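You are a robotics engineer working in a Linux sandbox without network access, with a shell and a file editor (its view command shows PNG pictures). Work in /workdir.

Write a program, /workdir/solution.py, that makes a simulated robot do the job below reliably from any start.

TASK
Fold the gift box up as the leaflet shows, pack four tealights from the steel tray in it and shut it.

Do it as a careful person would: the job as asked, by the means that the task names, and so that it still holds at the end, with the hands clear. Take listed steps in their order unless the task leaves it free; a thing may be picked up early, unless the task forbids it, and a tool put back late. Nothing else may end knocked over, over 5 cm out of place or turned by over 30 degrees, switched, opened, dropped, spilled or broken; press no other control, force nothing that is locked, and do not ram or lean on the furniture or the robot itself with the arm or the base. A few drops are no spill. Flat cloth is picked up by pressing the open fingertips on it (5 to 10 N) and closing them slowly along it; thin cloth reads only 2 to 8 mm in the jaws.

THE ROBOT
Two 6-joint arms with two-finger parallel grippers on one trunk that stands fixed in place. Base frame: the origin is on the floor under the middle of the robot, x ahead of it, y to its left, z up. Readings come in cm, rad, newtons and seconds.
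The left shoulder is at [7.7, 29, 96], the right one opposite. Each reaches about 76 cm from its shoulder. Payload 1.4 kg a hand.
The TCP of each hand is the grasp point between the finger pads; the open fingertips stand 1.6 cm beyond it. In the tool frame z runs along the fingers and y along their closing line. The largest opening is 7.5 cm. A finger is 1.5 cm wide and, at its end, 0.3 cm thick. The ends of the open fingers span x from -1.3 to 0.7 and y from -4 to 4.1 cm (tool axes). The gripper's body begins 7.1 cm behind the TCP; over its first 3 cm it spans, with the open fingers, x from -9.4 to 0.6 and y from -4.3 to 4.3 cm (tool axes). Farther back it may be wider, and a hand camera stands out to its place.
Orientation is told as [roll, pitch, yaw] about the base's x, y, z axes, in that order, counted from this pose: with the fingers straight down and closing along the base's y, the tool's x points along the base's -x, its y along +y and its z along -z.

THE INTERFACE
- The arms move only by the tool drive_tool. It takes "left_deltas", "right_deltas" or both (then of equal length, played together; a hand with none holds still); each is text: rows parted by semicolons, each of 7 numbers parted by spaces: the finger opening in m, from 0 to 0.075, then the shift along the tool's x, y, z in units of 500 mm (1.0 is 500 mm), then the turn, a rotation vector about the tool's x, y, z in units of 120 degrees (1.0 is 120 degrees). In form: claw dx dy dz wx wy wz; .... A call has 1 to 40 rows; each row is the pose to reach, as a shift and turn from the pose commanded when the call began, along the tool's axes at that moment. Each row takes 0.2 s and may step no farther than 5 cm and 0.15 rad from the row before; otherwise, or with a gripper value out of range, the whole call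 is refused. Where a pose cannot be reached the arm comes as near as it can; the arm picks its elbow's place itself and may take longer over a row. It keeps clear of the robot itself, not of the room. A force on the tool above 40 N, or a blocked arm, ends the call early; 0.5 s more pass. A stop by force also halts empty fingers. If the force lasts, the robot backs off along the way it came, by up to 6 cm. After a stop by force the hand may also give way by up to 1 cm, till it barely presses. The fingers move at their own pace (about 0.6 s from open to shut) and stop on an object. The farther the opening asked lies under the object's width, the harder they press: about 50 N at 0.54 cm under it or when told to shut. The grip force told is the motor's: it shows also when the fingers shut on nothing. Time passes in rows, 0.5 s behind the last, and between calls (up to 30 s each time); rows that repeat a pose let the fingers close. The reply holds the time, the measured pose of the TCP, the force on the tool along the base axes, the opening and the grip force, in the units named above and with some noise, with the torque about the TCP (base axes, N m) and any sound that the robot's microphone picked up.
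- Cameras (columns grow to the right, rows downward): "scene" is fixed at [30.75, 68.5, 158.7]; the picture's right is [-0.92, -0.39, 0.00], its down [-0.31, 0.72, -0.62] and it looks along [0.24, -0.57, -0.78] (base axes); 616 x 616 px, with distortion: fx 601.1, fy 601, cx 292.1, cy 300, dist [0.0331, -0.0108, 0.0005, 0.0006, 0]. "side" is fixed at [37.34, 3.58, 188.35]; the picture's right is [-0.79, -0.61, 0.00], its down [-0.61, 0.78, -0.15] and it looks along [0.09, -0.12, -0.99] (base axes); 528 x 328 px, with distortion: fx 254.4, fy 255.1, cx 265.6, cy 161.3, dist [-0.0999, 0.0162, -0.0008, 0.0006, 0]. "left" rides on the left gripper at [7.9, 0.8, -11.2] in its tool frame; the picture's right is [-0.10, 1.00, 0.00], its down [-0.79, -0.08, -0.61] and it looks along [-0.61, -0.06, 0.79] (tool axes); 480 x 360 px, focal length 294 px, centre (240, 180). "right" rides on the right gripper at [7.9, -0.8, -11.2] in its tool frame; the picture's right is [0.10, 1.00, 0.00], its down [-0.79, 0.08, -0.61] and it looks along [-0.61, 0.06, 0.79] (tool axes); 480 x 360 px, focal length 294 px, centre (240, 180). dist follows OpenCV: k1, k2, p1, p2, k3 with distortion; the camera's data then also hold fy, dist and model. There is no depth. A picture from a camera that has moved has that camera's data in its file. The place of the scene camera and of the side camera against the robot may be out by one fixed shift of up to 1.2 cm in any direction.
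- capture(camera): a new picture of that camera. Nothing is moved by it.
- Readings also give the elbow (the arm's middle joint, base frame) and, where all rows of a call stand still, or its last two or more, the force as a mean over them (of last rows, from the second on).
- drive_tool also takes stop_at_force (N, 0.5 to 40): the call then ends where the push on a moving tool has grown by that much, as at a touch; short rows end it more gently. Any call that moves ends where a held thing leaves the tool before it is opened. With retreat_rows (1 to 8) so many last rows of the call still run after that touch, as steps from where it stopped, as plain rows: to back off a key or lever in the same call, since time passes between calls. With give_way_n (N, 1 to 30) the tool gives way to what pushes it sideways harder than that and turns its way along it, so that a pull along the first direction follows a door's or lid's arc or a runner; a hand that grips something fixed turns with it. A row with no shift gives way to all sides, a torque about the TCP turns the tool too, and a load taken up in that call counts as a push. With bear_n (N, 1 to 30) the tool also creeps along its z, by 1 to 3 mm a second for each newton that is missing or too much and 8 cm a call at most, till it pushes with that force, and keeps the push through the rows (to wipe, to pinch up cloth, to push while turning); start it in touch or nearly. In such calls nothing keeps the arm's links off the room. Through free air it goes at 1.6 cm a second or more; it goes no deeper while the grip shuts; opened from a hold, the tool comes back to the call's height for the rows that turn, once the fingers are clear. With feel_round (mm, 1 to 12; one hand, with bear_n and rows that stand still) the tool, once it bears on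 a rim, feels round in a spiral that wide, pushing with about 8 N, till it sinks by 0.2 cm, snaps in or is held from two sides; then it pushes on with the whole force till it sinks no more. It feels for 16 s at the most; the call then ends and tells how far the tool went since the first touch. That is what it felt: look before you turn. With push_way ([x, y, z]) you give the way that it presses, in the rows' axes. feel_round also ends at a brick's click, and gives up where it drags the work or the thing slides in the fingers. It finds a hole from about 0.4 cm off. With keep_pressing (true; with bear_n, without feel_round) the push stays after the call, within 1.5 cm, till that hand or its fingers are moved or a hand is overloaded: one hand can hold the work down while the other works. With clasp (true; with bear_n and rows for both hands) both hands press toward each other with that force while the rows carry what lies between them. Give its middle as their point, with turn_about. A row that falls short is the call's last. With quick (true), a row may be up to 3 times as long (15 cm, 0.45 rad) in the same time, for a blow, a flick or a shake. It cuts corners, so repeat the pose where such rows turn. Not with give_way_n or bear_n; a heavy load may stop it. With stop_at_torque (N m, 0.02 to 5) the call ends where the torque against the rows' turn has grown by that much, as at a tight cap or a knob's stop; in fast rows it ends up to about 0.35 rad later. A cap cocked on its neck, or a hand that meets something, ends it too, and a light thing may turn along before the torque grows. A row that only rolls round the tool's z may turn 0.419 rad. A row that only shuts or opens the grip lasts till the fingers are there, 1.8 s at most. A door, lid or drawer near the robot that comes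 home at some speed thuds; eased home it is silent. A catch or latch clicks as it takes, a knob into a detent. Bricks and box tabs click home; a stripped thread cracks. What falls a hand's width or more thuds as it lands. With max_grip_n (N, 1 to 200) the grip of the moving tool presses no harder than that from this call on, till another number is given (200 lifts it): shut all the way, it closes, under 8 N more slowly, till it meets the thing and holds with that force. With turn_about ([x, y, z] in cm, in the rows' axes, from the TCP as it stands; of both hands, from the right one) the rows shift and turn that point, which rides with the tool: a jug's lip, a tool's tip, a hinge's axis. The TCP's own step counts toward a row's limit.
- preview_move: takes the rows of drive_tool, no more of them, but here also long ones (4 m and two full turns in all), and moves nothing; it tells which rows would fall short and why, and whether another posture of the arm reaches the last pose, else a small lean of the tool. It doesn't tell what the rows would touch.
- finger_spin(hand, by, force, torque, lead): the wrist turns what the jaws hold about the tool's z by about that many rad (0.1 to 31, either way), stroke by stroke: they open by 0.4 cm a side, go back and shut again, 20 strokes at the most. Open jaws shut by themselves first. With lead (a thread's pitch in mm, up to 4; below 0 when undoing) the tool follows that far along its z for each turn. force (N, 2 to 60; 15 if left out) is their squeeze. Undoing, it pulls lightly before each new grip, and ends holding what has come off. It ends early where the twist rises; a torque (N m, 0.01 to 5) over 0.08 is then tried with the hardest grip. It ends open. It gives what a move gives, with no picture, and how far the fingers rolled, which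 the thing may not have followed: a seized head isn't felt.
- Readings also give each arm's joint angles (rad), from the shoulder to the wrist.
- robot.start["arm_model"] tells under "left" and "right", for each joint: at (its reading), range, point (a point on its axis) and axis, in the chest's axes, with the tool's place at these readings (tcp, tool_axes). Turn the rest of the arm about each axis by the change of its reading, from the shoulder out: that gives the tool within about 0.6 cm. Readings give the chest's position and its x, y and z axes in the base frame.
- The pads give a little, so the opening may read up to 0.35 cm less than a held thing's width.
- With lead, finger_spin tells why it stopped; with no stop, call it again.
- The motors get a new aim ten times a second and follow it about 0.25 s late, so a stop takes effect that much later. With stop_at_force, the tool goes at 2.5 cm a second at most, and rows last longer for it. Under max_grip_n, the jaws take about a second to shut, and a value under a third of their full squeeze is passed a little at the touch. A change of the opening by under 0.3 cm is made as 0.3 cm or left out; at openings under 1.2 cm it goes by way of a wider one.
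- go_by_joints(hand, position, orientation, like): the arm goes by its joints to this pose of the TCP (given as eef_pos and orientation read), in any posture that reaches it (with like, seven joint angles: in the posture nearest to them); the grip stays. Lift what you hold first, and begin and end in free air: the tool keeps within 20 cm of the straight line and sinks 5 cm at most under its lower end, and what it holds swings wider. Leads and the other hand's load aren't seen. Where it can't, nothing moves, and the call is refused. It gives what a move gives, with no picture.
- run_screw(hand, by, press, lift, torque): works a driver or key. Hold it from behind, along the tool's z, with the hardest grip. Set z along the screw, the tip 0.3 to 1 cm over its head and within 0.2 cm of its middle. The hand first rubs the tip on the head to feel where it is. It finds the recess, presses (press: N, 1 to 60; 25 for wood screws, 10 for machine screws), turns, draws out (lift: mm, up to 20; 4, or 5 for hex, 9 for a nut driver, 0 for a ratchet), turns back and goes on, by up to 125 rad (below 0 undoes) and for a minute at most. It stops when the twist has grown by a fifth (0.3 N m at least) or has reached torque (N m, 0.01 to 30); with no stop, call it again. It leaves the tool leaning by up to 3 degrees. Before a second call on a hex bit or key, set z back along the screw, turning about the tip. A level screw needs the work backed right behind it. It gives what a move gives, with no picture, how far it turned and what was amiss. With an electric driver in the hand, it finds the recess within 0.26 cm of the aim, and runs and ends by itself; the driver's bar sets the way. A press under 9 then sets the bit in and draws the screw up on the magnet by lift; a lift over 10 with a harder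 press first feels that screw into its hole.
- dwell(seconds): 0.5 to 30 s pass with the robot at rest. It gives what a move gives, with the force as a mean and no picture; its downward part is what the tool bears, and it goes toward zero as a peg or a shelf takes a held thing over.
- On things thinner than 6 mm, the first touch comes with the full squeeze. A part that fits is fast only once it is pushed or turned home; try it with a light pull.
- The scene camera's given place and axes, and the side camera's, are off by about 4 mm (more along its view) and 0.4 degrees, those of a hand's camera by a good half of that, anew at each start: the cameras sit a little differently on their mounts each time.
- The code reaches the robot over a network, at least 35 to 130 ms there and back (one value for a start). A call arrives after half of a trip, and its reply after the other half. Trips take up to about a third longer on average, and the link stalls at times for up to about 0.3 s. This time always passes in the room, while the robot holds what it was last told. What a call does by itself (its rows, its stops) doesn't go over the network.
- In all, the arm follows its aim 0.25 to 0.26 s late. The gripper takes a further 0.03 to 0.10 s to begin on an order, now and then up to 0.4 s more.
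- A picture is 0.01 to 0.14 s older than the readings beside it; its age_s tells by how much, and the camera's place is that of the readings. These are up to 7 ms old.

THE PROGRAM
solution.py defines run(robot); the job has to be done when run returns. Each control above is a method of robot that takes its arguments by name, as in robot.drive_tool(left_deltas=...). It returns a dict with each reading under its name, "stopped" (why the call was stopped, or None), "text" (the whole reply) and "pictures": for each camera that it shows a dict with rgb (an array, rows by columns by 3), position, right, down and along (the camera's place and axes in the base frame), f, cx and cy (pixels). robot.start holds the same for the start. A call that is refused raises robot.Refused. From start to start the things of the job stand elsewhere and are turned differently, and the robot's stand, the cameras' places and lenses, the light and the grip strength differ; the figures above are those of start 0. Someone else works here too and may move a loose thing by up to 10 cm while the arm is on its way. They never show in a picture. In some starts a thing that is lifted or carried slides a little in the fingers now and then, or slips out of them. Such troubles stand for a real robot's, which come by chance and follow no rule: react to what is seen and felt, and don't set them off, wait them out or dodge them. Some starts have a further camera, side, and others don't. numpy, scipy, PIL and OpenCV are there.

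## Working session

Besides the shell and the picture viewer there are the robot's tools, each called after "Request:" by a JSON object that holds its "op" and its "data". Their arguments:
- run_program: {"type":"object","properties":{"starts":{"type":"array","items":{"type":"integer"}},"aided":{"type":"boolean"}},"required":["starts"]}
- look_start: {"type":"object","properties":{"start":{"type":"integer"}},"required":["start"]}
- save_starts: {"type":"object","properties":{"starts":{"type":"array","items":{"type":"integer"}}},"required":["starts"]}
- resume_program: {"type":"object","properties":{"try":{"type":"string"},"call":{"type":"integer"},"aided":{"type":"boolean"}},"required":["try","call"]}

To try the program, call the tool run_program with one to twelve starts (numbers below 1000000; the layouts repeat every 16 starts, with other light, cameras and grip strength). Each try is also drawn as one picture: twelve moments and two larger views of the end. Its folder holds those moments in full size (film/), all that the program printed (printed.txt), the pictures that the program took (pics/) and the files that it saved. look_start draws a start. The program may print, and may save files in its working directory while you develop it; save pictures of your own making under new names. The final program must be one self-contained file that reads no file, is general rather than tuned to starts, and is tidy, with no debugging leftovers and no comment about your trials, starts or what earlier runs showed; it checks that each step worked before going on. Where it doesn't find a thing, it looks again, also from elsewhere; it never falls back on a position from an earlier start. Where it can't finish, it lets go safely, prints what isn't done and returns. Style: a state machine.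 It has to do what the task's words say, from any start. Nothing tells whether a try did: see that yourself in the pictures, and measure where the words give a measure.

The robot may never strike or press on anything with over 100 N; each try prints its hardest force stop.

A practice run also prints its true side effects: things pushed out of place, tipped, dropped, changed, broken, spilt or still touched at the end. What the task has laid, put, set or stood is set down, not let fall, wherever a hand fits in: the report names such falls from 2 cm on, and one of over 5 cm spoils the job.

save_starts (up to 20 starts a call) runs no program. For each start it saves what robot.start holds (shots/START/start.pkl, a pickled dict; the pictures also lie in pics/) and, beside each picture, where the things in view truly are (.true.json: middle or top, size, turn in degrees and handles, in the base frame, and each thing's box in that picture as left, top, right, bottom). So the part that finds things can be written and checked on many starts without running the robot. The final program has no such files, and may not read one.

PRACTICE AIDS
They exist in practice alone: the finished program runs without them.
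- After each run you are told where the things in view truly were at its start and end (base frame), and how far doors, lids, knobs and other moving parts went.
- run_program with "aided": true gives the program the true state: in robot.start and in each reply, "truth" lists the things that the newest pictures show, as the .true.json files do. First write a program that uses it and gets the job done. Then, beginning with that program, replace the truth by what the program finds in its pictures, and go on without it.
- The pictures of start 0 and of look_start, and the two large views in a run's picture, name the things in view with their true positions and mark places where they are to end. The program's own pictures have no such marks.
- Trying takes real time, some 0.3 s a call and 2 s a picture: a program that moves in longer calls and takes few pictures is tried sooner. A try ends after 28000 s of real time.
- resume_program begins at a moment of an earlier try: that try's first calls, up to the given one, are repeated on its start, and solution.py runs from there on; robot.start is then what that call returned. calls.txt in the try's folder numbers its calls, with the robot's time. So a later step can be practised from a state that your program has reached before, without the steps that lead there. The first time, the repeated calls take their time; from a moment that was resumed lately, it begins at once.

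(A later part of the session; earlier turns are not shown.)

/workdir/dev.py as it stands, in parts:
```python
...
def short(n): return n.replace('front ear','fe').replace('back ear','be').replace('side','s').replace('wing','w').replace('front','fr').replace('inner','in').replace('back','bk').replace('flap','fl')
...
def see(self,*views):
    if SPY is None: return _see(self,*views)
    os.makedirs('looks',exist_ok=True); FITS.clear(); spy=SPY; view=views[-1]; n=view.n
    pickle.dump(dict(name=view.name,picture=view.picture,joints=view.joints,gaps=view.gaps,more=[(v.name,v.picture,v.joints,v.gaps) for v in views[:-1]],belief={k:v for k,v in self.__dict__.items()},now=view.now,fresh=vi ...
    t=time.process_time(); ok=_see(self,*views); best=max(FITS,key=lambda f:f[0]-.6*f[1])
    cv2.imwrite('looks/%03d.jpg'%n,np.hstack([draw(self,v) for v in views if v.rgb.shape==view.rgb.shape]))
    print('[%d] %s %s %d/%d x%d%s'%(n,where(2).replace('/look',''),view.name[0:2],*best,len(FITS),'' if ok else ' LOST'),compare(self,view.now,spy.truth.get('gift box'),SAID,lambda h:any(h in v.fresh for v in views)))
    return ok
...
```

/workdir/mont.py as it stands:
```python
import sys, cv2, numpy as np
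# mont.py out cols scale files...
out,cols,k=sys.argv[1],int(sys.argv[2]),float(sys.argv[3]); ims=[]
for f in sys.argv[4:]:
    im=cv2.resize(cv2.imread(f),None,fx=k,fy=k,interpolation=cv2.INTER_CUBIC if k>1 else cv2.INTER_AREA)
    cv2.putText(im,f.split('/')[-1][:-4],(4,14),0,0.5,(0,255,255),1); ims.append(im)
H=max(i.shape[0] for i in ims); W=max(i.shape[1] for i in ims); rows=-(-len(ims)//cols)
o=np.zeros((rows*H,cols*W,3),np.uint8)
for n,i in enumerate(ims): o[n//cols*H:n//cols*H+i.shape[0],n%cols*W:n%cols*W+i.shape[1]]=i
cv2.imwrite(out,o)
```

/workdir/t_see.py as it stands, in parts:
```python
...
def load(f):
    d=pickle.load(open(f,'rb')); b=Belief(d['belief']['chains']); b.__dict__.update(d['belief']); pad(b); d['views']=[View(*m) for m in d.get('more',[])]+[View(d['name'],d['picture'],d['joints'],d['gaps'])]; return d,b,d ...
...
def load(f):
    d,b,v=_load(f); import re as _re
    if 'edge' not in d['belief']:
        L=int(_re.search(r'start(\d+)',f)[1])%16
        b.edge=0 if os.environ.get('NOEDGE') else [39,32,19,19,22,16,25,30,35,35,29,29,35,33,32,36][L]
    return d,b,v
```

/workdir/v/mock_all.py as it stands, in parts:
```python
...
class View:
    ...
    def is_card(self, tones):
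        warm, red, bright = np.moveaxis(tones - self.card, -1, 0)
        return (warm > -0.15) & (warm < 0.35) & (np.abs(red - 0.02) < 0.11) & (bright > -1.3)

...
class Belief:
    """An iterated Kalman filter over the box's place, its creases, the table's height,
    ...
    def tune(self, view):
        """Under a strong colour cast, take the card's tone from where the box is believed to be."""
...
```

```bash
cd /workdir && cat src/d_belief.py
```

```text
# ---------------------------------------------------------------- belief

WORKSPACE = (45, 10, 74)  # the middle of the search, at the usual height of a table
# Spheres that cover the hand: x, y, z from the fingertips, and a radius.
HAND_SPHERES = np.array([
    (-0.5, 0, -1, 1.3), (-1.5, 0, -3.5, 2.5), (-2, 0, -7, 3.5), (-6.5, 0, -7, 3.5),
    (-2, 3, -9, 3), (-2, -3, -9, 3), (-7, 3, -9, 3), (-7, -3, -9, 3),
    (-4.4, 0, -13, 3.5), (-4.4, 0, -17, 3.8), (2, 0, -12.8, 1.2), (5, 0, -12.8, 1.2),
    (7.9, 0, -12.8, 2.2)])


def behind(centres, radii, origin, points):
    """Which points are hidden from `origin` by one of the spheres."""
    sight, hidden = points - origin, np.zeros(points.shape[:-1], bool)
    for centre, radius in zip(centres - origin, radii):
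        share = np.clip((sight @ centre) / (sight ** 2).sum(-1), 0, 1)
        hidden |= ((sight * share[..., None] - centre) ** 2).sum(-1) < radius ** 2
    return hidden


class Belief:
    """An iterated Kalman filter over the box's place, its creases, the table's height,
    and the errors of the joint readings and of the cameras' mounts."""

    PLACE, TABLE, ANGLES = slice(0, 3), 3, slice(4, 18)
    JITTERS = slice(18, 24), slice(60, 66)  # of the hand, in each of two pictures
    OFFSETS = {"left": slice(24, 30), "right": slice(30, 36)}
    SHIFTS = {"left": slice(66, 69), "right": slice(69, 72)}
    MOUNTS = {"left": slice(36, 42), "right": slice(42, 48),
              "scene": slice(48, 54), "side": slice(54, 60)}
    JITTER_SPREAD = [0.25] * 3 + [0.013] * 3

    def __init__(self, chains):
        self.chains = chains
        self.guesses = [{}]  # sets of angles that the last deed may have left, the likeliest first
        self.edge = 0.0  # the x from which on there is sure to be table
        self.x = np.zeros(72)
        self.x[:4] = WORKSPACE[0], WORKSPACE[1], 0, WORKSPACE[2]
        spread = np.full(72, 0.002)
        spread[self.PLACE], spread[self.TABLE] = [2, 2, 0.05], 2.0
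        for hand in HANDS:
            spread[self.OFFSETS[hand]], spread[self.SHIFTS[hand]] = np.radians([0.6, 0.8, 1.4, 4, 2, 3]), 10
            spread[self.MOUNTS[hand]] = [0.2, 0.2, 0.3] + [0.005] * 3
        for name in ("scene", "side"):
            spread[self.MOUNTS[name]] = [0.8, 0.8, 1.0] + [0.007] * 3
        self.cov = np.diag(spread ** 2)
        # Whatever the joints' offsets, the fingertips' place is nearly right straight ahead of the shoulder.
        for hand, chain in chains.items():
            jacobian = np.zeros((3, len(self.x)))
            jacobian[:, self.OFFSETS[hand]] = chain.jacobian(np.radians([0, 25, 105, 50, 90, 0]))[:3]
            jacobian[:, self.SHIFTS[hand]] = np.eye(3)
            self.measure(jacobian, np.zeros(3), 0.4)

    # -- what is believed

    @property
    def table(self):
        return self.x[self.TABLE]

    @property
    def box(self):
        return pose(rotation([0, 0, self.x[2]]), [self.x[0], self.x[1], self.table])

    @property
    def angles(self):
        return dict(zip(HINGES, np.degrees(self.x[self.ANGLES])))

    def poses(self):
        return panel_poses(self.box, self.angles)

    def doubt(self, hinge):
        i = self.ANGLES.start + HINGES.index(hinge)
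        return np.degrees(np.sqrt(self.cov[i, i]))

    def offsets(self, hand):
        return self.x[self.OFFSETS[hand]]

    def arm_shift(self, hand):
        return self.x[self.SHIFTS[hand]]

    def true_tip(self, hand, joints):
        return shift(*self.arm_shift(hand)) @ self.chains[hand].tip(joints + self.offsets(hand))

    def arm_spheres(self, hand, joints):
        """Centres and radii of spheres that cover an arm, from the fingertips to the shoulder."""
        tip, points, _ = self.chains[hand].forward(joints + self.offsets(hand))
        links = [a + (b - a) * share for a, b in zip(points[1:4], points[2:5])
                 for share in np.linspace(0, 1, 6)]
        return (np.vstack([apply(tip, HAND_SPHERES[:, :3]), links]) + self.arm_shift(hand),
                np.r_[HAND_SPHERES[:, 3], np.full(len(links), 4.5)])

    def camera(self, view):
        """The camera's pose, and how each unknown would move it."""
        twists = np.zeros((len(self.x), 6))
        mount, jitter = self.x[self.MOUNTS[view.name]], self.x[self.JITTERS[view.slot]]
        camera = view.told @ pose(rotation(mount[3:]), mount[:3])
        if view.name in HANDS:
            chain, q = self.chains[view.name], view.joints[view.name]
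            _, points, axes = chain.forward(q + self.offsets(view.name))
            tip = self.true_tip(view.name, q)
            camera = tip @ pose(rotation(jitter[3:]), jitter[:3]) @ inverse(chain.tip(q)) @ camera
            twists[self.OFFSETS[view.name]] = np.c_[np.cross(points + self.arm_shift(view.name), axes), axes]
            twists[self.SHIFTS[view.name]] = np.eye(3, 6)
            twists[self.JITTERS[view.slot]] = twists_at(tip[:3, :3], tip[:3, 3])
        twists[self.MOUNTS[view.name]] = twists_at(camera[:3, :3], camera[:3, 3])
        return camera, twists

    # -- what is expected after a deed

    def reset(self, index, value, spread):
        self.x[index] = value
        self.cov[index, :] = self.cov[:, index] = 0
        index = np.arange(len(self.x))[index]
        self.cov[index, index] = np.square(spread)

    def expect_angle(self, hinge, degrees, spread):
        self.reset(self.ANGLES.start + HINGES.index(hinge), np.radians(degrees), np.radians(spread))

    def expect_fold(self, hinge, *likely):
        self.guesses = [{hinge: degrees} for degrees in (*likely, 0, 25, 50, 75, 100)]
        self.expect_shift(0.6, 2)

    def loosen(self, degrees, *hinges):
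        for hinge in hinges:
            i = self.ANGLES.start + HINGES.index(hinge)
            self.cov[i, i] += np.radians(degrees) ** 2

    def expect_shift(self, spread, degrees):
        self.cov[:3, :3] += np.diag([spread, spread, np.radians(degrees)]) ** 2

    def expect_box(self, box, spread, degrees):
        self.x[self.PLACE] = box[0, 3], box[1, 3], np.arctan2(box[1, 0], box[0, 0])
        self.expect_shift(spread, degrees)

    # -- what is measured

    def measure(self, jacobian, residual, noise):
        jacobian = np.atleast_2d(jacobian)
        total = jacobian @ self.cov @ jacobian.T + noise ** 2 * np.eye(len(jacobian))
        gain = np.linalg.solve(total, jacobian @ self.cov).T
        self.x += gain @ np.atleast_1d(residual)
        self.cov -= gain @ jacobian @ self.cov
        self.cov = (self.cov + self.cov.T) / 2

    def see_fingertips(self, view):
        """The hand's own fingertips show how its camera sits."""
        half = view.gaps[view.name] / 2
        for y in ([0.0] if half < 0.05 else [-half - 0.17, half + 0.17] if half > 2 else []):
            tip = self.chains[view.name].tip(view.joints[view.name])
            corner = apply(tip, [0.62, y, -0.1])
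            mount = self.x[self.MOUNTS[view.name]]

            def pixel(m):
                return view.project(view.told @ pose(rotation(m[3:]), m[:3]), corner)

            found = view.find_fingertip(pixel(mount))
            if found is not None:
                jacobian = np.zeros((2, len(self.x)))
                jacobian[:, self.MOUNTS[view.name]] = np.transpose(
                    [(pixel(mount + 1e-3 * e) - pixel(mount)) / 1e-3 for e in np.eye(6)])
                self.measure(jacobian, found - pixel(mount), 1.5)

    def hidden(self, view, camera, points):
        """Which points lie behind an arm that does not carry the camera."""
        hidden = np.zeros(points.shape[:-1], bool)
        for hand in set(HANDS) - {view.name}:
            hidden |= behind(*self.arm_spheres(hand, view.joints[hand]), camera[:3, 3], points)
        return hidden

    def tune(self, view):
        """Under a strong colour cast, take the card's tone from where the box is believed to be."""
        camera, pixels = self.camera(view)[0], view.grid.reshape(1, -1, 2)
        tones = view.sample(pixels)[0]
        met = first_hits(self.poses(), camera[:3, 3], view.rays(camera, pixels[0]))[0] >= 0
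        on, around = (tones[part & (tones[:, 2] > 4.3)] for part in (met, ~met))
        if min(len(on), len(around)) > 100:
            tone = np.median(on[on[:, 2] >= np.median(on[:, 2])], 0)
            if tone[0] > np.median(around[:, 0]) + 0.12 and abs(tone[0] - view.card[0]) > 0.08:
                view.card = tone

    def mark_arms(self, view):
        """Mark what is dark and grey, wherever a hand may be in the picture."""
        camera = self.camera(view)[0]
        points = camera[:3, 3] + 200 * view.rays(camera, view.grid)
        near = np.zeros(points.shape[:-1], bool)
        for hand in HANDS:
            centres, radii = self.arm_spheres(hand, view.joints[hand])
            across = self.true_tip(hand, view.joints[hand])[:3, 1] * view.gaps[hand] / 2
            count, margin = (8, 0.3) if hand == view.name else (None, 2.5)
            for spheres, offset in ((slice(count), 0), (slice(3), across), (slice(3), -across)):
                near |= behind(centres[spheres] + offset, radii[spheres] + margin, camera[:3, 3], points)
        near = cv2.resize(near.astype(np.float32), view.arms.shape[::-1])
        view.arms = cv2.dilate(np.float32((near > 0) & view.is_grey(view.tones)), np.ones((5, 5)))

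    def edge_rows(self, view):
        """The edges that should show, with how each unknown would move them in the picture."""
        camera, camera_twists = self.camera(view)
        poses = self.poses()
        edges = view.card_edges(camera, poses)
        clear = ~self.hidden(view, camera, edges[0])
        points, pixels, normals, index, kinds, scales = (a[clear] for a in edges)
        slope = np.stack([((view.project(camera, points + 0.01 * e) - pixels) * normals).sum(1)
                          for e in np.eye(3)], 1) / 0.01
        lever = np.c_[slope, np.cross(points, slope)]
        jacobian = -lever @ camera_twists.T
        jacobian[:, :4] = lever @ twists_at(np.eye(3), self.box[:3, 3])[[0, 1, 5, 2]].T
        axes = np.array([poses[h][:3, :3] @ PANELS[h].axis for h in HINGES])
        pivots = np.array([apply(poses[h], PANELS[h].pivot) for h in HINGES])
        jacobian[:, self.ANGLES] = lever @ np.c_[np.cross(pivots, axes), axes].T * MOVES_WITH[index]
        noise = np.hypot(1.0, 0.15 * scales) * np.choose(kinds, (1, 1.5, 1, 1.5))
        return (pixels, normals, kinds, scales), index, jacobian, noise

    def edge_misses(self, view, widest):
        """How far off those edges are found, searching as widely as their doubt calls for."""
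        edges, index, jacobian, noise = self.edge_rows(view)
        if len(index) < 6:
            return None
        spread = 3 * np.sqrt(((jacobian @ self.cov) * jacobian).sum(1))
        reach = int(np.clip(np.percentile(spread, 90), 4, widest))
        offsets, found = view.find_edges(*edges, reach)
        found &= np.abs(offsets) < spread + 3
        return offsets, found, np.minimum(spread + 3, reach), noise, jacobian, index, edges[2]

    def fit(self, views):
        """Fit the card's edges in some pictures. Returns, per panel, the edge points that agree
        with the fit and those that a right fit would find."""
        for jitter in self.JITTERS:
            self.reset(jitter, 0, self.JITTER_SPREAD)
        prior, information = self.x.copy(), np.linalg.inv(self.cov)
        for widest in (45, 32, 22, 15, 10, 7, 5, 4):
            parts = [part for part in (self.edge_misses(view, widest) for view in views) if part]
            if not parts:
                self.x = prior
                return np.zeros((2, len(NAMES)))
            offsets, found, width, noise, jacobian, index, kinds = map(np.concatenate, zip(*parts))
            step = np.zeros(len(prior))
            for share in (1, 0.6, 0.4, 0.3):
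                miss = offsets - jacobian @ step
                weight = (found / (1 + (miss / (share * width)) ** 2) ** 2
                          / np.maximum(noise, width / 3) ** 2)
                cov = np.linalg.inv(information + jacobian.T @ (jacobian * weight[:, None]))
                step = cov @ (jacobian.T @ (weight * offsets) - information @ (self.x - prior))
            self.x += step
        self.cov = (cov + cov.T) / 2
        agree = found & (np.abs(offsets - jacobian @ step) < 0.6 * noise + 0.6)
        return (np.bincount(index, agree, len(NAMES)),
                np.bincount(index, np.choose(kinds, (0.85, 0.35, 0.85, 0.5)), len(NAMES)))

    def cover(self, view):
        """How much card less how much else the picture shows where the box should be.
        The room's floor may look like card, so card counts only before the table."""
        camera, pixels = self.camera(view)[0], view.grid.reshape(1, -1, 2)
        rays = view.rays(camera, pixels[0])
        index, depth = first_hits(self.poses(), camera[:3, 3], rays)
        met = (index >= 0) & (view.sample(pixels, view.arms)[0] < 0.5)
        met[met] = ~self.hidden(view, camera, camera[:3, 3] + rays[met] * depth[met, None])
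        before_table = view.on_level(camera, pixels[0, met], self.table)[:, 0] > self.edge
        return np.where(view.is_card(view.sample(pixels)[0, met]), before_table, -1).sum()

    def search(self, views, reach, turn):
        """Where the box's silhouette fits the pictures best, within that reach and turn."""
        box, poses, pairs = self.box, self.poses(), []
        grid = level_grid(box[:2, 3], 40 + reach, self.table)
        for view in views:
            camera = self.camera(view)[0]
            tones, shown = view.chart(camera, grid)
            shown[shown] = ~self.hidden(view, camera, grid[shown])
            chart = view.card_or_table(tones) * shown
            rays = [apply(poses[name], panel.corners) - camera[:3, 3] for name, panel in PANELS.items()]
            inside = stencil([camera[:2, 3] - box[:2, 3] + ray[:, :2] * (self.table - camera[2, 3])
                              / np.minimum(ray[:, 2:], -1) for ray in rays], 40)
            around = cv2.dilate(inside, np.ones((13, 13), np.uint8)) - inside
            pairs.append((chart, inside - 2 * around))
        offset, turned, _ = best_match(pairs, np.arange(-turn, turn + 1, 4))
        return pose(rz(turned) @ box[:3, :3], box[:3, 3] + [*offset, 0])

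    def strain(self):
        """By how many degrees the card is believed to be where it cannot stay: in the table,
        or with the front wall upright though the inner wall does not hold it."""
        angles = self.angles
        return (sum(max(0, -10 - angle) for hinge, angle in angles.items() if "ear" not in hinge)
                + max(0, min(angles["front"] - 78, 140 - angles["rim"] - angles["inner"])))

    def see(self, *views):
        """Take in pictures, fitting them from one guess after the other until one convinces.
        Returns whether the box was recognised; if not, they change nothing."""
        for slot, view in enumerate(views):
            view.slot = slot
            self.tune(view)
            self.mark_arms(view)
            if view.name in HANDS:
                self.see_fingertips(view)
        prior, fits = (self.x, self.cov), []
        for moved in (False, True):
            for rank, guess in enumerate(self.guesses):
                self.x, self.cov = prior[0].copy(), prior[1].copy()
                for hinge, degrees in guess.items():
                    self.expect_angle(hinge, degrees, 8)
                if moved:
                    self.expect_box(self.search(views, 14, 28), 1.0, 3)
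                agree, due = self.fit(views)
                doubtful = MOVES_WITH[:, [HINGES.index(hinge) for hinge in guess]].any(1)
                share = agree.sum() / max(due.sum(), 25)
                strain = self.strain()
                strayed = sum(max(0, abs(self.angles[hinge] - degrees) - 18) for hinge, degrees in guess.items())
                score = (agree.sum() - 0.6 * due.sum() + 0.2 * sum(map(self.cover, views))
                         - 8 * moved - 2 * min(rank, 2) - 3 * strain - strayed)
                fits.append((score, share, self.x, self.cov))
                if share > 1 and not strain and agree[doubtful].sum() > 1.1 * due[doubtful].sum():
                    break
            if max(fits, key=lambda fit: fit[0])[1] > 0.9:
                break
        _, share, self.x, self.cov = max(fits, key=lambda fit: fit[0])
        if share < 0.6:
            self.x, self.cov = prior
        elif all(self.doubt(hinge) < 6 for hinge in list(self.guesses[0])[:1]):
            self.guesses = [{}]
        return share >= 0.6
```

```bash
cd /workdir && cat src/c_pictures.py; cat t_bench.py
```

```text
# ---------------------------------------------------------------- pictures

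# Kinds of edges: card before the table, card before card, the dark cut face, and a crease.
FREE, BACKED, CUT, CREASE = range(4)
TWIN_CREASES = [NAMES.index("rim"), NAMES.index("inner")]  # too close together to be told apart


class View:
    """A picture with its lens, and the arm readings that go with it."""

    def __init__(self, name, picture, joints, gaps):
        self.name, self.joints, self.gaps, self.slot = name, joints, gaps, 0
        self.rgb = picture["rgb"]
        axes = np.c_[picture["right"], picture["down"], picture["along"]]
        self.told = pose(Rotation.from_matrix(axes).as_matrix(), picture["position"])
        self.focal = np.array([picture["f"], picture.get("fy", picture["f"])])
        self.centre = np.array([picture["cx"], picture["cy"]]) - 0.5
        self.dist = picture.get("dist")
        light = np.log(cv2.GaussianBlur(self.rgb.astype(np.float32), (0, 0), 0.7) + 8)
        # Red over blue, red over green and brightness, all as logarithms.
        self.tones = np.dstack([light[..., 0] - light[..., 2], light[..., 0] - light[..., 1],
                                light.mean(-1)])
        self.card = self.card_tone()
        self.grid = np.dstack(np.mgrid[3:self.rgb.shape[0]:6, 3:self.rgb.shape[1]:6][::-1])
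        self.arms = np.zeros(self.rgb.shape[:2], np.float32)  # 1 where the robot is in the way

    def card_tone(self):
        tones = self.tones.reshape(-1, 3)[::7]
        warm, red, bright = tones.T
        brown = (warm > 0.25) & (warm < 0.85) & (red > 0.08) & (red < 0.33) & (bright > 4.3)
        if brown.sum() < 30:
            return np.array([0.48, 0.18, 5.0])
        tone = np.array([np.percentile(warm[brown], 70, method="nearest"), 0, 0])
        for _ in range(3):
            tone = np.median(tones[brown & (np.abs(warm - tone[0]) < 0.09)], 0)
        return tone

    def is_card(self, tones):
        warm, red, bright = np.moveaxis(tones - self.card, -1, 0)
        return (warm > -0.15) & (warm < 0.35) & (np.abs(red - 0.02) < 0.11) & (bright > -1.3)

    def card_or_table(self, tones):
        """1 for card, -1 for anything else that is as bright, 0 for what is dark."""
        return np.where(self.is_card(tones), 1.0, -1.0 * (tones[..., 2] > self.card[2] - 0.4))

    def is_grey(self, tones):
        warm, _, bright = np.moveaxis(tones - self.card, -1, 0)
        return (bright < -0.45) & (warm < -0.15)

    def distortion(self, xy):
        k1, k2, p1, p2, k3 = self.dist
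        x, y = xy[..., 0], xy[..., 1]
        r = np.minimum(x * x + y * y, 3.0)
        gain = k1 * r + k2 * r ** 2 + k3 * r ** 3
        return np.stack([x * gain + 2 * p1 * x * y + p2 * (r + 2 * x * x),
                         y * gain + p1 * (r + 2 * y * y) + 2 * p2 * x * y], -1)

    def project(self, camera, points):
        local = apply(inverse(camera), points)
        xy = local[..., :2] / np.maximum(local[..., 2:], 1e-3)
        if self.dist is not None:
            xy = xy + self.distortion(xy)
        return np.where(local[..., 2:] > 1, xy * self.focal + self.centre, -1e4)

    def rays(self, camera, pixels):
        seen = xy = (np.asarray(pixels, float) - self.centre) / self.focal
        if self.dist is not None:
            for _ in range(8):
                xy = seen - self.distortion(xy)
        return xy @ camera[:3, :2].T + camera[:3, 2]

    def inside(self, pixels, margin=4):
        size = np.array(self.rgb.shape[1::-1])
        return ((pixels > margin) & (pixels < size - 1 - margin)).all(-1)

    def sample(self, pixels, layer=None):
        pixels = pixels.astype(np.float32)
        return cv2.remap(self.tones if layer is None else layer, pixels[..., 0], pixels[..., 1],
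                         cv2.INTER_LINEAR, borderMode=cv2.BORDER_REPLICATE)

    def chart(self, camera, grid):
        """The tones at a grid of points, and which of those lie in the picture."""
        pixels = self.project(camera, grid)
        return self.sample(pixels), self.inside(pixels)

    def card_edges(self, camera, poses):
        """The card's edges and creases that should show: points, pixels, outward normals in the
        picture, panel indices, kinds, and pixels per cm."""
        parts = [(apply(poses[name], panel.samples), panel.tangents @ poses[name][:3, :3].T,
                  np.tile(poses[name][:3, 2], (len(panel.samples), 1)), panel.on_crease,
                  np.full(len(panel.samples), i)) for i, (name, panel) in enumerate(PANELS.items())]
        parts = [np.concatenate(part) for part in zip(*parts)]
        shown = self.inside(self.project(camera, parts[0]), 6)
        points, tangents, faces, creased, index = (part[shown] for part in parts)
        sight, outward = points - camera[:3, 3], np.cross(tangents, faces)
        scales = self.focal[0] / (sight @ camera[:3, 2])
        facing = -(sight * outward).sum(1) / np.linalg.norm(np.cross(sight, tangents), axis=1)
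        from_above = (sight * faces).sum(1) < 0
        cut = ~creased & (facing * CARD * scales > 1.6)
        height = np.select([cut, creased & from_above], [0.5, 1], from_above != (facing > 0))
        points = points + faces * CARD * height[:, None]
        pixels = self.project(camera, points)
        along = self.project(camera, points + 0.05 * tangents) - pixels
        along /= np.linalg.norm(along, axis=1)[:, None] + 1e-9
        normals = np.c_[-along[:, 1], along[:, 0]] * np.where(from_above, 1, -1)[:, None]
        steps = np.array([np.where(cut, 0, np.where(creased, -0.3 * scales, -1)),
                          np.full(len(cut), 2.5), np.full(len(cut), 5.0)])
        probes = (pixels + steps[..., None] * normals).reshape(-1, 2)
        hit, depth = (a.reshape(3, -1) for a in first_hits(poses, camera[:3, 3], self.rays(camera, probes)))
        kinds = np.select([
            (hit[0] != index) | (depth[0] < self.focal[0] / scales - 1.5),
            cut & (hit[1] != PARENTS[index]) & ((hit[2] < 0) | (depth[2] > depth[0] + 0.6) | (hit[2] == index)),
            (hit[1] < 0) & (hit[2] < 0),
            (hit[1] >= 0) & (hit[2] >= 0) & (depth[1] > depth[0] + 2),
            creased & from_above & (hit[2] == PARENTS[index]) & (scales > 6) & ~np.isin(index, TWIN_CREASES)],
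            [-1, CUT, FREE, BACKED, CREASE], -1)
        keep = kinds >= 0
        if keep.any():
            keep &= self.sample(pixels[None], self.arms)[0] < 0.5
        return [a[keep] for a in (points, pixels, normals, index, kinds, scales)]

    def find_edges(self, pixels, normals, kinds, scales, reach):
        """How far along its normal each edge is found, and whether it is found."""
        steps = np.arange(-reach - 12, reach + 12.01, 0.5)
        lines = pixels[:, None] + steps[:, None] * normals[:, None]
        along = (np.c_[-normals[:, 1], normals[:, 0]] * np.clip(0.15 * scales, 0.75, 3)[:, None])[:, None]
        strips = np.array([self.sample(lines + k * along) for k in (-2, -1, 0, 1, 2)])
        tones, free = strips.mean(0), self.sample(lines, self.arms) < 0.5
        bends = np.abs(strips[:3, ..., 2] - 2 * strips[1:4, ..., 2] + strips[2:, ..., 2]).mean(0)
        rows, middle = np.arange(len(pixels))[:, None], np.arange(24, len(steps) - 24)

        def at(offset, layer=tones):
            return layer[rows, middle + np.round(2 * np.reshape(offset, (-1, 1))).astype(int)]

        near, far, change = (at(-3) + at(-2)) / 2, (at(3) + at(2)) / 2, at(1) - at(-1)
        onto_table = self.is_card(near) & (near[..., 0] - far[..., 0] > 0.1)
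        width = np.clip(np.where(kinds == CUT, 0.27, 0.45) * scales, 2.5, 12)
        before, after = at(-width), at(width)
        dip = (np.minimum(before, after) - (at(-width / 3) + at(0) + at(width / 3)) / 3)[..., 2]
        flutes = (sum(at(width * k / 6, bends) for k in range(-2, 3)) / 5
                  - np.maximum(at(-width, bends), at(width, bends)) - 0.04)
        score = at(0, free) * np.choose(kinds[:, None], [
            onto_table * (np.maximum(change[..., 2], -0.5 * change[..., 2]) + 0.5 * (near - far)[..., 0]
                          - 0.3 * change[..., 0]),
            (self.is_card(near) & self.is_card(far)) * np.abs(change[..., 2]) * 1.4,
            (self.is_card(before) | self.is_card(after)) * (0.6 * np.maximum(dip, 0) + 1.5 * np.maximum(flutes, 0)),
            (self.is_card(before) & self.is_card(after) & (dip < 0.3)) * dip * 3])
        steps = steps[middle]
        best = np.argmax(score * (1 - 0.4 * (steps / reach) ** 2), 1)
        peak = np.clip(best, 1, len(steps) - 2)
        a, b, c = (score[rows[:, 0], peak + k] for k in (-1, 0, 1))
        fine = np.clip(0.5 * (c - a) / np.maximum(2 * b - a - c, 1e-6), -0.5, 0.5)
        return steps[peak] + 0.5 * fine, (best == peak) & (b > 0.1)

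    def on_level(self, camera, pixels, height):
        """Where the pixels' rays meet a level plane."""
        rays = self.rays(camera, pixels)
        return camera[:3, 3] + rays * (height - camera[2, 3]) / np.minimum(rays[..., 2:], -0.05)

    def find_tealights(self, camera, height):
        """The middles of pale discs of wax in pink rings, the wax lying at that height."""
        warm, red, _ = np.moveaxis(self.tones, -1, 0)
        pink = (red > 0.4) & (red > warm + 0.03)
        labels, count = ndimage.label(ndimage.binary_fill_holes(pink) & ~pink)
        middles = []
        for i, window in enumerate(ndimage.find_objects(labels)):
            rows, columns = np.nonzero(labels[window] == i + 1)
            if len(rows) < 6:
                continue
            pixels = np.c_[columns + window[1].start, rows + window[0].start]
            points = self.on_level(camera, pixels, height)
            radii = 2 * np.sqrt(np.maximum(np.linalg.eigvalsh(np.cov(points[:, :2].T)), 0))
            if radii[0] > 0.65 * radii[1] and 0.8 < radii.mean() < 2.0:
                middles.append(points.mean(0))
        return middles

    def find_fingertip(self, expected):
        """The end of a dark finger that enters the picture from below, or None."""
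        left, top = np.round(expected).astype(int) - 16
        bright = self.tones[top:top + 40, left:left + 33, 2]
        dark, ground = np.percentile(bright[-6:], 20), np.median(bright[:8])
        if ground - dark < 0.7 or bright[:5].min() < ground - 0.35:
            return None
        labels, _ = ndimage.label(np.exp(bright) < (np.exp(dark) + np.exp(ground)) / 2)
        rows, columns = np.nonzero(labels == np.bincount(labels[-1][labels[-1] > 0]).argmax())
        end = columns[rows <= rows.min() + 3]
        if np.ptp(end) > 13:
            return None
        return np.array([left + end.mean(), top + rows.min() - 0.5])


# ---------------------------------------------------------------- finding shapes on the table

CELL = 0.5  # the side of a chart's cell
TRAY_SIZE, TRAY_HALF, TRAY_RIM, TRAY_FLOOR, WAX = (17.0, 19.0), 9.0, 1.2, 0.4, 2.1


def level_grid(middle, half, height):
    steps = np.arange(-round(half / CELL), round(half / CELL) + 1) * CELL
    x, y = np.meshgrid(middle[0] + steps, middle[1] + steps)
    return np.dstack([x, y, np.full_like(x, height)])


def stencil(polygons, half):
    """A chart that is 1 inside the polygons; their origin is its middle."""
    cells = round(half / CELL)
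    chart = np.zeros((2 * cells + 1, 2 * cells + 1), np.float32)
    for polygon in polygons:
        corners = np.round((np.clip(polygon, -200, 200) / CELL + cells) * 8).astype(np.int32)
        cv2.fillConvexPoly(chart, corners, 1.0, shift=3)
    return chart


def best_match(pairs, turns):
    """The shift and turn at which patterns agree best with their charts, and how well."""
    scores = 0
    for chart, pattern in pairs:
        middle = (len(pattern) // 2,) * 2
        scores = scores + np.array([cv2.matchTemplate(chart.astype(np.float32), cv2.warpAffine(
            pattern, cv2.getRotationMatrix2D(middle, -float(turn), 1), pattern.shape), cv2.TM_CCORR)
            for turn in turns])
    k, row, column = np.unravel_index(scores.argmax(), scores.shape)
    return (np.array([column, row]) - scores.shape[1] // 2) * CELL, turns[k], scores.max()


def find_tray(view, camera, near, table):
    """The pose of a rim of the tray's size, turned by under 45 degrees from `near`, or None."""
    tones, shown = view.chart(camera, level_grid(near[:2, 3], 28, table + TRAY_RIM))
    rough = cv2.morphologyEx(tones[..., 2], cv2.MORPH_GRADIENT, np.ones((2, 2), np.uint8))
    rough = np.minimum(rough / 0.3, 1)
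    corners = np.array([(1, 1), (-1, 1), (-1, -1), (1, -1)])
    rim, outside, around = (stencil([corners * (np.array(TRAY_SIZE) / 2 + grown)], 16)
                            - stencil([corners * (np.array(TRAY_SIZE) / 2 + grown - 1)], 16)
                            for grown in (0.25, 1.75, 2.75))
    pattern = rim / rim.sum() - (outside + around) / (outside + around).sum()
    offset, turn, score = best_match([(rough * shown, pattern)], np.arange(0, 180, 3))
    turn += 90 * round((azimuth(near[:, 0]) - turn) / 90)
    found = pose(rz(turn), [*near[:2, 3] + offset, table + TRAY_FLOOR])
    return found if score > 0.33 else None
"""Vision bench on saved looks with healed priors: t_bench.py [-q] [-d] [every] runs..."""
from t_see import *
import multiprocessing as mp
if os.environ.get('J'): Belief.JITTER_SPREAD=[float(os.environ['J'].split(',')[0])]*3+[float(os.environ['J'].split(',')[1])]*3
def one(f):
    d,b,v=load(f); G=list(b.guesses[0]); now=d['now']
    if (not G and '-all' not in sys.argv) or ('084_start9' in f and int(f[-7:-4])>236): return None
    for h,a in b.angles.items():
        if h not in G and h in now and abs(a-now[h])>6 and h not in('rim','inner'):
            child=PANELS[h].parent in G and 'ear' in h
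            if child: b.expect_angle(h,a-12 if a>-5 else now[h]+12,10)
            elif not any(PANELS[g].parent==h for g in G) or abs(a-now[h])>20: b.expect_angle(h,now[h]+2,3)
    if len(G)==1 and 'ear' in G[0]: b.guesses=[{G[0]:x} for x in (80,b.guesses[1][G[0]] if b.guesses[1][G[0]]<5 else 0,-30,25,50,105)]
    dev.FITS.clear(); t=time.process_time(); ok=b.see(*d['views']); best=max(dev.FITS,key=lambda f:f[0]-.6*f[1])
    A=b.angles; err={h:A[h]-now[h] for h in d['fresh'] if h not in('rim','inner')}
    if 'rim' in G: err['roll']=A['rim']+A['inner']-now['rim']-now['inner']
    tag=f[5:8]+'_'+f.split('start')[1].replace('/looks/','_')[:-4]
    if '-d' in sys.argv: cv2.imwrite('v/see_%s.png'%tag,np.hstack([draw(b,v) for v in d['views']]))
    main=[err[h] for h in G+['roll'] if h in err]
    bad=' '.join('%s%+.0f(%.0f)'%(short(h),e,now.get(h,now['rim']+now['inner'])) for h,e in err.items() if abs(e)>(7 if h in G+['roll'] else 12))
    return tag,d['where'].split('/')[-2],best,len(dev.FITS),ok,main,bad,time.process_time()-t
if __name__=='__main__':
    files=[]
    for a in sys.argv[1:]:
        if a[0]=='-': continue
        p=a.split('_'); files+=sorted(glob.glob('runs/%s_start%s/looks/%s.pkl'%(p[0],p[1] if len(p)>1 else '*',p[2] if len(p)>2 else '[0-9]*')))
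    cv2.setNumThreads(0)
    with mp.Pool(2) as P: R=[r for r in P.map(one,files,4) if r]
    if '-q' not in sys.argv: print('; '.join('%s %s %s%s'%(r[0],r[1][-6:],r[6],'' if r[4] else ' LOST') for r in R if r[6] or not r[4]))
    e=np.abs(np.concatenate([r[5] for r in R]))
    print(len(R),'looks; main err med %.1f p90 %.1f >7: %d >15: %d; flagged %d lost %d; share med %.2f p5 %.2f; fits %.1f cpu %.1f'%(np.median(e),np.percentile(e,90),(e>7).sum(),(e>15).sum(),sum(bool(r[6]) for r in R),sum(not r[4] for r in R),*np.percentile([r[2][0]/max(25,r[2][1]) for r in R],[50,5]),np.mean([r[3] for r in R]),np.mean([r[7] for r in R])))
```

```bash
cd /workdir && export OMP_NUM_THREADS=1 && time python t_bench.py -d 107_0_500 107_0_547 107_13_544 107_21_496 107_30_572 107_7_331 107_28_068 107_30_335 && python mont.py v/m.png 2 0.8 v/see_107_0_500.png v/see_107_13_544.png v/see_107_21_496.png v/see_107_30_572.png v/see_107_7_331.png v/see_107_28_068.png; cat t_see.py | head -30
```

```text
107_0_500 old_up w+-63(64); 107_0_547 old_up w+-81(64); 107_13_544 old_up w--65(67); 107_21_496 old_up w+-80(74); 107_30_572 old_up w+-67(64); 107_7_331 _front fr-37(50) roll-47(47); 107_28_068 old_up s+-56(65); 107_30_335 _front fr-37(50) roll-42(47) LOST
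8 looks; main err med 59.6 p90 79.9 >7: 10 >15: 10; flagged 8 lost 1; share med 1.08 p5 0.68; fits 8.1 cpu 2.4
"""Replay saved looks: t_see.py [-d] files"""
import dev; from dev import *
def load(f):
    d=pickle.load(open(f,'rb')); b=Belief(d['belief']['chains']); b.__dict__.update(d['belief']); pad(b); d['views']=[View(*m) for m in d.get('more',[])]+[View(d['name'],d['picture'],d['joints'],d['gaps'])]; return d,b,d['views'][-1]
if __name__=='__main__':
    files=[a for a in sys.argv[1:] if a[0]!='-']; bad=0; errs=[]; t0=time.process_time(); nf=0
    for f in files:
        d,b,v=load(f); dev.FITS.clear(); before=b.angles; G=list(b.guesses[0]); ok=b.see(*d['views']); best=max(dev.FITS,key=lambda f:f[0]-.6*f[1]); nf+=len(dev.FITS)
        line=compare(b,d['now'],d['box'],{h:(a if h not in G else 999) for h,a in before.items()},lambda h:h in d['fresh'])
        errs+=[b.angles[h]-d['now'][h] for h in G if h in d['fresh'] and h not in('rim','inner')]
        flag='*' in line or not ok; bad+=flag
        tag=f.split('start')[1].replace('/looks/','_')[:-4]
        if flag or '-a' in sys.argv: print(f[5:8],tag,d['where'].split('/')[-2],d['name'][:2],'%d/%d x%d'%(*best,len(dev.FITS)),'' if ok else 'LOST',line)
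        if '-d' in sys.argv: cv2.imwrite('v/see_%s.png'%tag,np.hstack([draw(b,v) for v in d['views']]))
    print(len(files),'looks',bad,'flagged; angle rms %.1f'%np.sqrt(np.mean(np.square(errs or [0]))),'fits',nf,'cpu %.0f'%(time.process_time()-t0))
_load=load
def load(f):
    d,b,v=_load(f); import re as _re
    if 'edge' not in d['belief']:
        L=int(_re.search(r'start(\d+)',f)[1])%16
        b.edge=0 if os.environ.get('NOEDGE') else [39,32,19,19,22,16,25,30,35,35,29,29,35,33,32,36][L]
    return d,b,v
real	0m12.888s
user	0m19.499s
sys	0m0.231s
```

View /workdir/v/m.png

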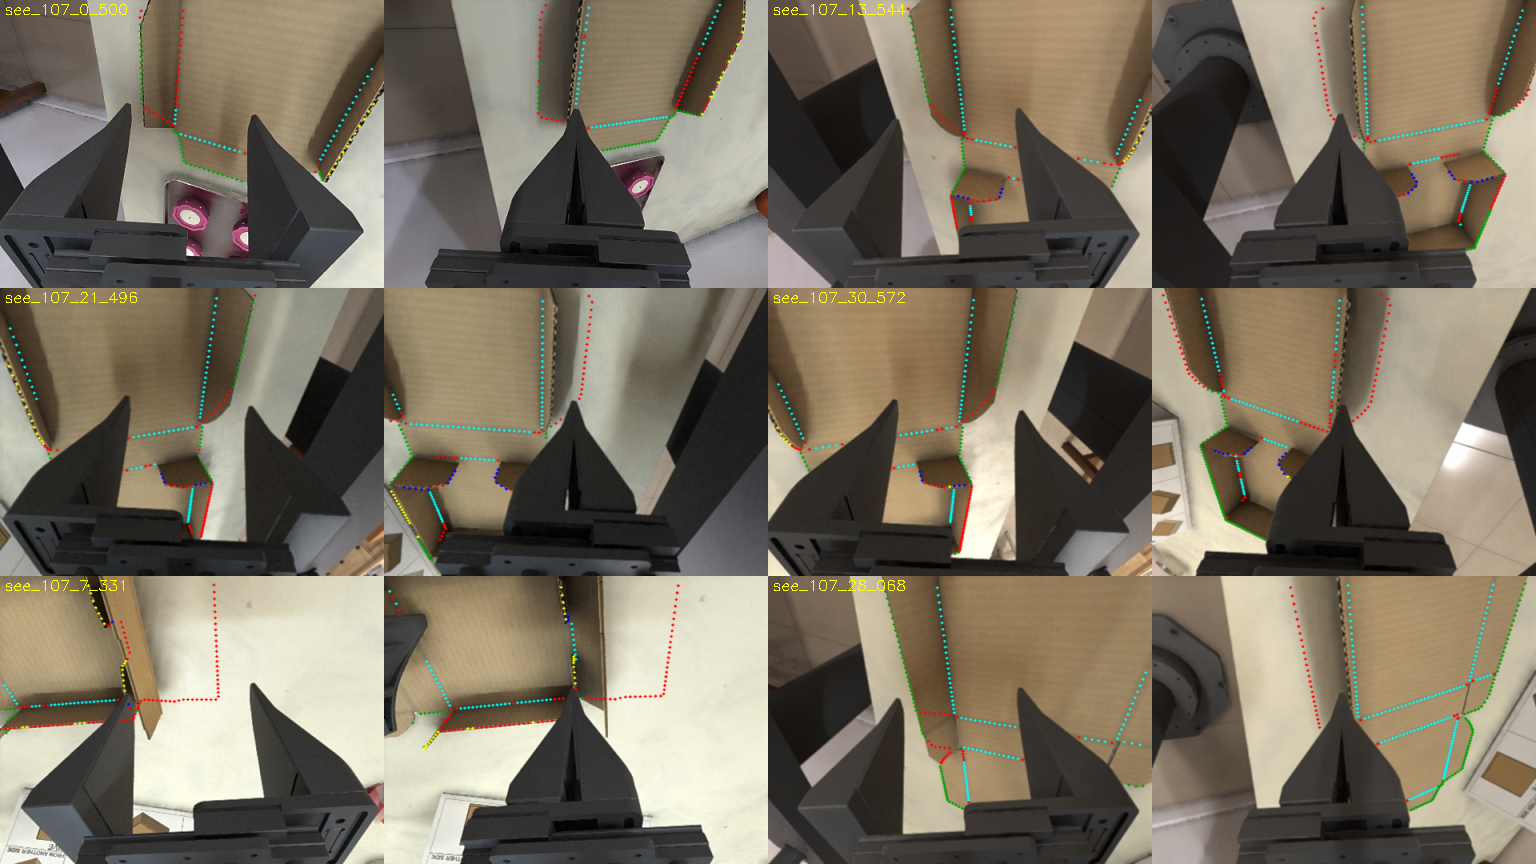

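```bash
cd /workdir && cat > t_fits.py <<'E'
"""Scores of each guess for saved looks: t_fits.py 107_0_500 ..."""
from t_see import *
_cover,_strain=Belief.cover,Belief.strain
def strain(self):
    G=list(self.guesses[0]); A=self.angles
    print('   fit',' '.join('%s=%.0f'%(short(h),A[h]) for h in G),'agree %d due %d'%dev.FITS[-1],'net %.0f'%(dev.FITS[-1][0]-.6*dev.FITS[-1][1]),'cover',[int(_cover(self,v)) for v in VIEWS],'strain %.0f'%_strain(self),'box',self.x[:2].round(1)); return _strain(self)
Belief.strain=strain
for a in sys.argv[1:]:
    p=a.split('_'); d,b,v=load('runs/%s_start%s/looks/%s.pkl'%tuple(p)); VIEWS=d['views']
    print(a,d['where'],[[round(x) for x in g.values()] for g in b.guesses],'true',[d['now'].get(h) for h in b.guesses[0]],'edge %.0f'%b.edge)
    b.see(*VIEWS)
E
OMP_NUM_THREADS=1 python t_fits.py 107_0_500 107_13_544 107_21_496 107_7_331 107_28_068
```

```text
107_0_500 raise_wings/fold_up/look [[70], [16], [0], [25], [50], [75], [100]] true [64.0] edge 38
   fit w+=65 agree 171 due 160 net 75 cover [1430, 857] strain 0 box [47.5  5.8]
   fit w+=1 agree 188 due 176 net 82 cover [1447, 880] strain 0 box [48.1  5.8]
   fit w+=-5 agree 169 due 175 net 64 cover [1425, 846] strain 0 box [47.4  6. ]
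   fit w+=59 agree 175 due 162 net 78 cover [1439, 854] strain 0 box [47.9  5.7]
   fit w+=63 agree 175 due 161 net 78 cover [1429, 858] strain 0 box [47.7  5.8]
   fit w+=65 agree 170 due 160 net 74 cover [1430, 857] strain 0 box [47.5  5.8]
   fit w+=69 agree 187 due 150 net 97 cover [1431, 857] strain 0 box [47.3  5.9]
107_13_544 raise_wings/fold_up/look [[70], [21], [0], [25], [50], [75], [100]] true [67.3] edge 27
   fit w-=67 agree 222 due 223 net 88 cover [1649, 1486] strain 0 box [42.  -3.9]
   fit w-=2 agree 239 due 232 net 100 cover [1645, 1456] strain 0 box [41.9 -3.9]
   fit w-=-1 agree 235 due 230 net 97 cover [1642, 1454] strain 0 box [42.  -3.9]
   fit w-=3 agree 232 due 232 net 93 cover [1645, 1455] strain 0 box [41.9 -3.9]
   fit w-=66 agree 225 due 224 net 90 cover [1648, 1486] strain 0 box [42.  -3.9]
   fit w-=67 agree 221 due 222 net 88 cover [1648, 1486] strain 0 box [42.  -3.9]
   fit w-=71 agree 220 due 221 net 87 cover [1653, 1486] strain 0 box [41.9 -3.9]
107_21_496 raise_wings/fold_up/look [[70], [23], [0], [25], [50], [75], [100]] true [74.2] edge 15
   fit w+=74 agree 225 due 215 net 96 cover [1688, 1478] strain 0 box [37.8  6.8]
   fit w+=3 agree 231 due 225 net 96 cover [1680, 1444] strain 0 box [37.7  6.8]
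   fit w+=-6 agree 251 due 224 net 116 cover [1679, 1444] strain 0 box [37.8  6.7]
   fit w+=5 agree 232 due 225 net 97 cover [1679, 1443] strain 0 box [37.7  6.8]
   fit w+=72 agree 228 due 219 net 96 cover [1685, 1480] strain 0 box [37.8  6.8]
   fit w+=75 agree 222 due 214 net 93 cover [1689, 1478] strain 0 box [37.8  6.7]
   fit w+=79 agree 214 due 215 net 85 cover [1694, 1478] strain 0 box [37.8  6.7]
107_7_331 raise_front_wall/sweep_front/look [[55, 22, 22], [55, 8, 8], [13, 0, 0], [25, 12, 12], [70, 30, 30], [55, 42, 42]] true [50.1, 45.1, 1.5] edge 30
   fit fr=51 rim=24 in=25 agree 188 due 224 net 54 cover [497, 1010] strain 0 box [39.7  6.5]
   fit fr=52 rim=23 in=25 agree 186 due 222 net 53 cover [497, 1012] strain 0 box [39.6  6.6]
   fit fr=13 rim=0 in=0 agree 141 due 219 net 9 cover [837, 1157] strain 0 box [39.7  6.5]
   fit fr=26 rim=12 in=12 agree 144 due 221 net 11 cover [743, 1123] strain 0 box [39.7  6.5]
   fit fr=52 rim=25 in=28 agree 178 due 216 net 48 cover [503, 1012] strain 0 box [39.6  6.7]
   fit fr=52 rim=39 in=38 agree 137 due 172 net 34 cover [510, 996] strain 0 box [39.6  6.6]
   fit fr=52 rim=26 in=27 agree 53 due 277 net -114 cover [586, 1040] strain 0 box [40.5  5.8]
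   fit fr=61 rim=16 in=15 agree 47 due 258 net -108 cover [607, 1011] strain 0 box [41.   5.8]
   fit fr=13 rim=0 in=0 agree 33 due 275 net -132 cover [837, 1283] strain 0 box [40.3  6.1]
   fit fr=25 rim=12 in=12 agree 34 due 278 net -133 cover [732, 1243] strain 0 box [40.2  6.1]
   fit fr=55 rim=24 in=26 agree 50 due 281 net -119 cover [580, 1054] strain 0 box [40.3  5.9]
   fit fr=47 rim=37 in=37 agree 38 due 259 net -118 cover [588, 1065] strain 0 box [40.5  5.6]
107_28_068 raise_first_side/raise_side/fold_up/look [[70], [15], [0], [25], [50], [75], [100]] true [64.9] edge 35
   fit s+=67 agree 338 due 247 net 190 cover [1987, 1250] strain 0 box [47.7 35.2]
   fit s+=8 agree 361 due 275 net 196 cover [1988, 1289] strain 0 box [48.  35.2]
   fit s+=7 agree 334 due 272 net 170 cover [1983, 1255] strain 0 box [47.7 35.2]
   fit s+=10 agree 361 due 275 net 196 cover [1988, 1293] strain 0 box [48.  35.2]
   fit s+=65 agree 325 due 247 net 176 cover [1995, 1251] strain 0 box [47.9 35.1]
   fit s+=68 agree 339 due 246 net 191 cover [1986, 1250] strain 0 box [47.6 35.2]
   fit s+=115 agree 298 due 249 net 149 cover [1705, 1244] strain 0 box [47.6 35.1]
```

```bash
cd /workdir && cat > t_tone.py <<'E'
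"""Card masks for saved looks."""
from t_see import *
rows=[]
for a in sys.argv[1:]:
    p=a.split('_'); d,b,v=load('runs/%s_start%s/looks/%s.pkl'%tuple(p)); ims=[]
    for i,v in enumerate(d['views']):
        v.slot=i; c0=v.card.copy(); b.tune(v); print(a,i,'card',c0,'->',v.card)
        m=v.is_card(v.tones); im=v.rgb[:,:,::-1].copy(); im[m]=(0.5*im[m]+[0,0,127]).astype(np.uint8)
        w=cv2.applyColorMap(np.clip((v.tones[...,0]+0.1)/0.9*255,0,255).astype(np.uint8),cv2.COLORMAP_TURBO)
        ims+=[im,w]
    rows.append(np.hstack(ims))
cv2.imwrite('v/m.png',cv2.resize(np.vstack(rows),None,fx=.75,fy=.75,interpolation=cv2.INTER_AREA))
E
OMP_NUM_THREADS=1 python t_tone.py 107_0_500 107_13_544 107_7_331 107_28_068
```

```text
107_0_500 0 card [0.32 0.11 4.94] -> [0.32 0.11 4.94]
107_0_500 1 card [0.32 0.11 4.85] -> [0.32 0.11 4.85]
107_13_544 0 card [0.44 0.17 4.89] -> [0.44 0.17 4.89]
107_13_544 1 card [0.41 0.16 4.95] -> [0.41 0.16 4.95]
107_7_331 0 card [0.36 0.11 5.  ] -> [0.22 0.06 5.13]
107_7_331 1 card [0.37 0.12 4.91] -> [0.24 0.06 5.13]
107_28_068 0 card [0.47 0.17 4.84] -> [0.47 0.17 4.84]
107_28_068 1 card [0.44 0.15 4.97] -> [0.44 0.15 4.97]
```

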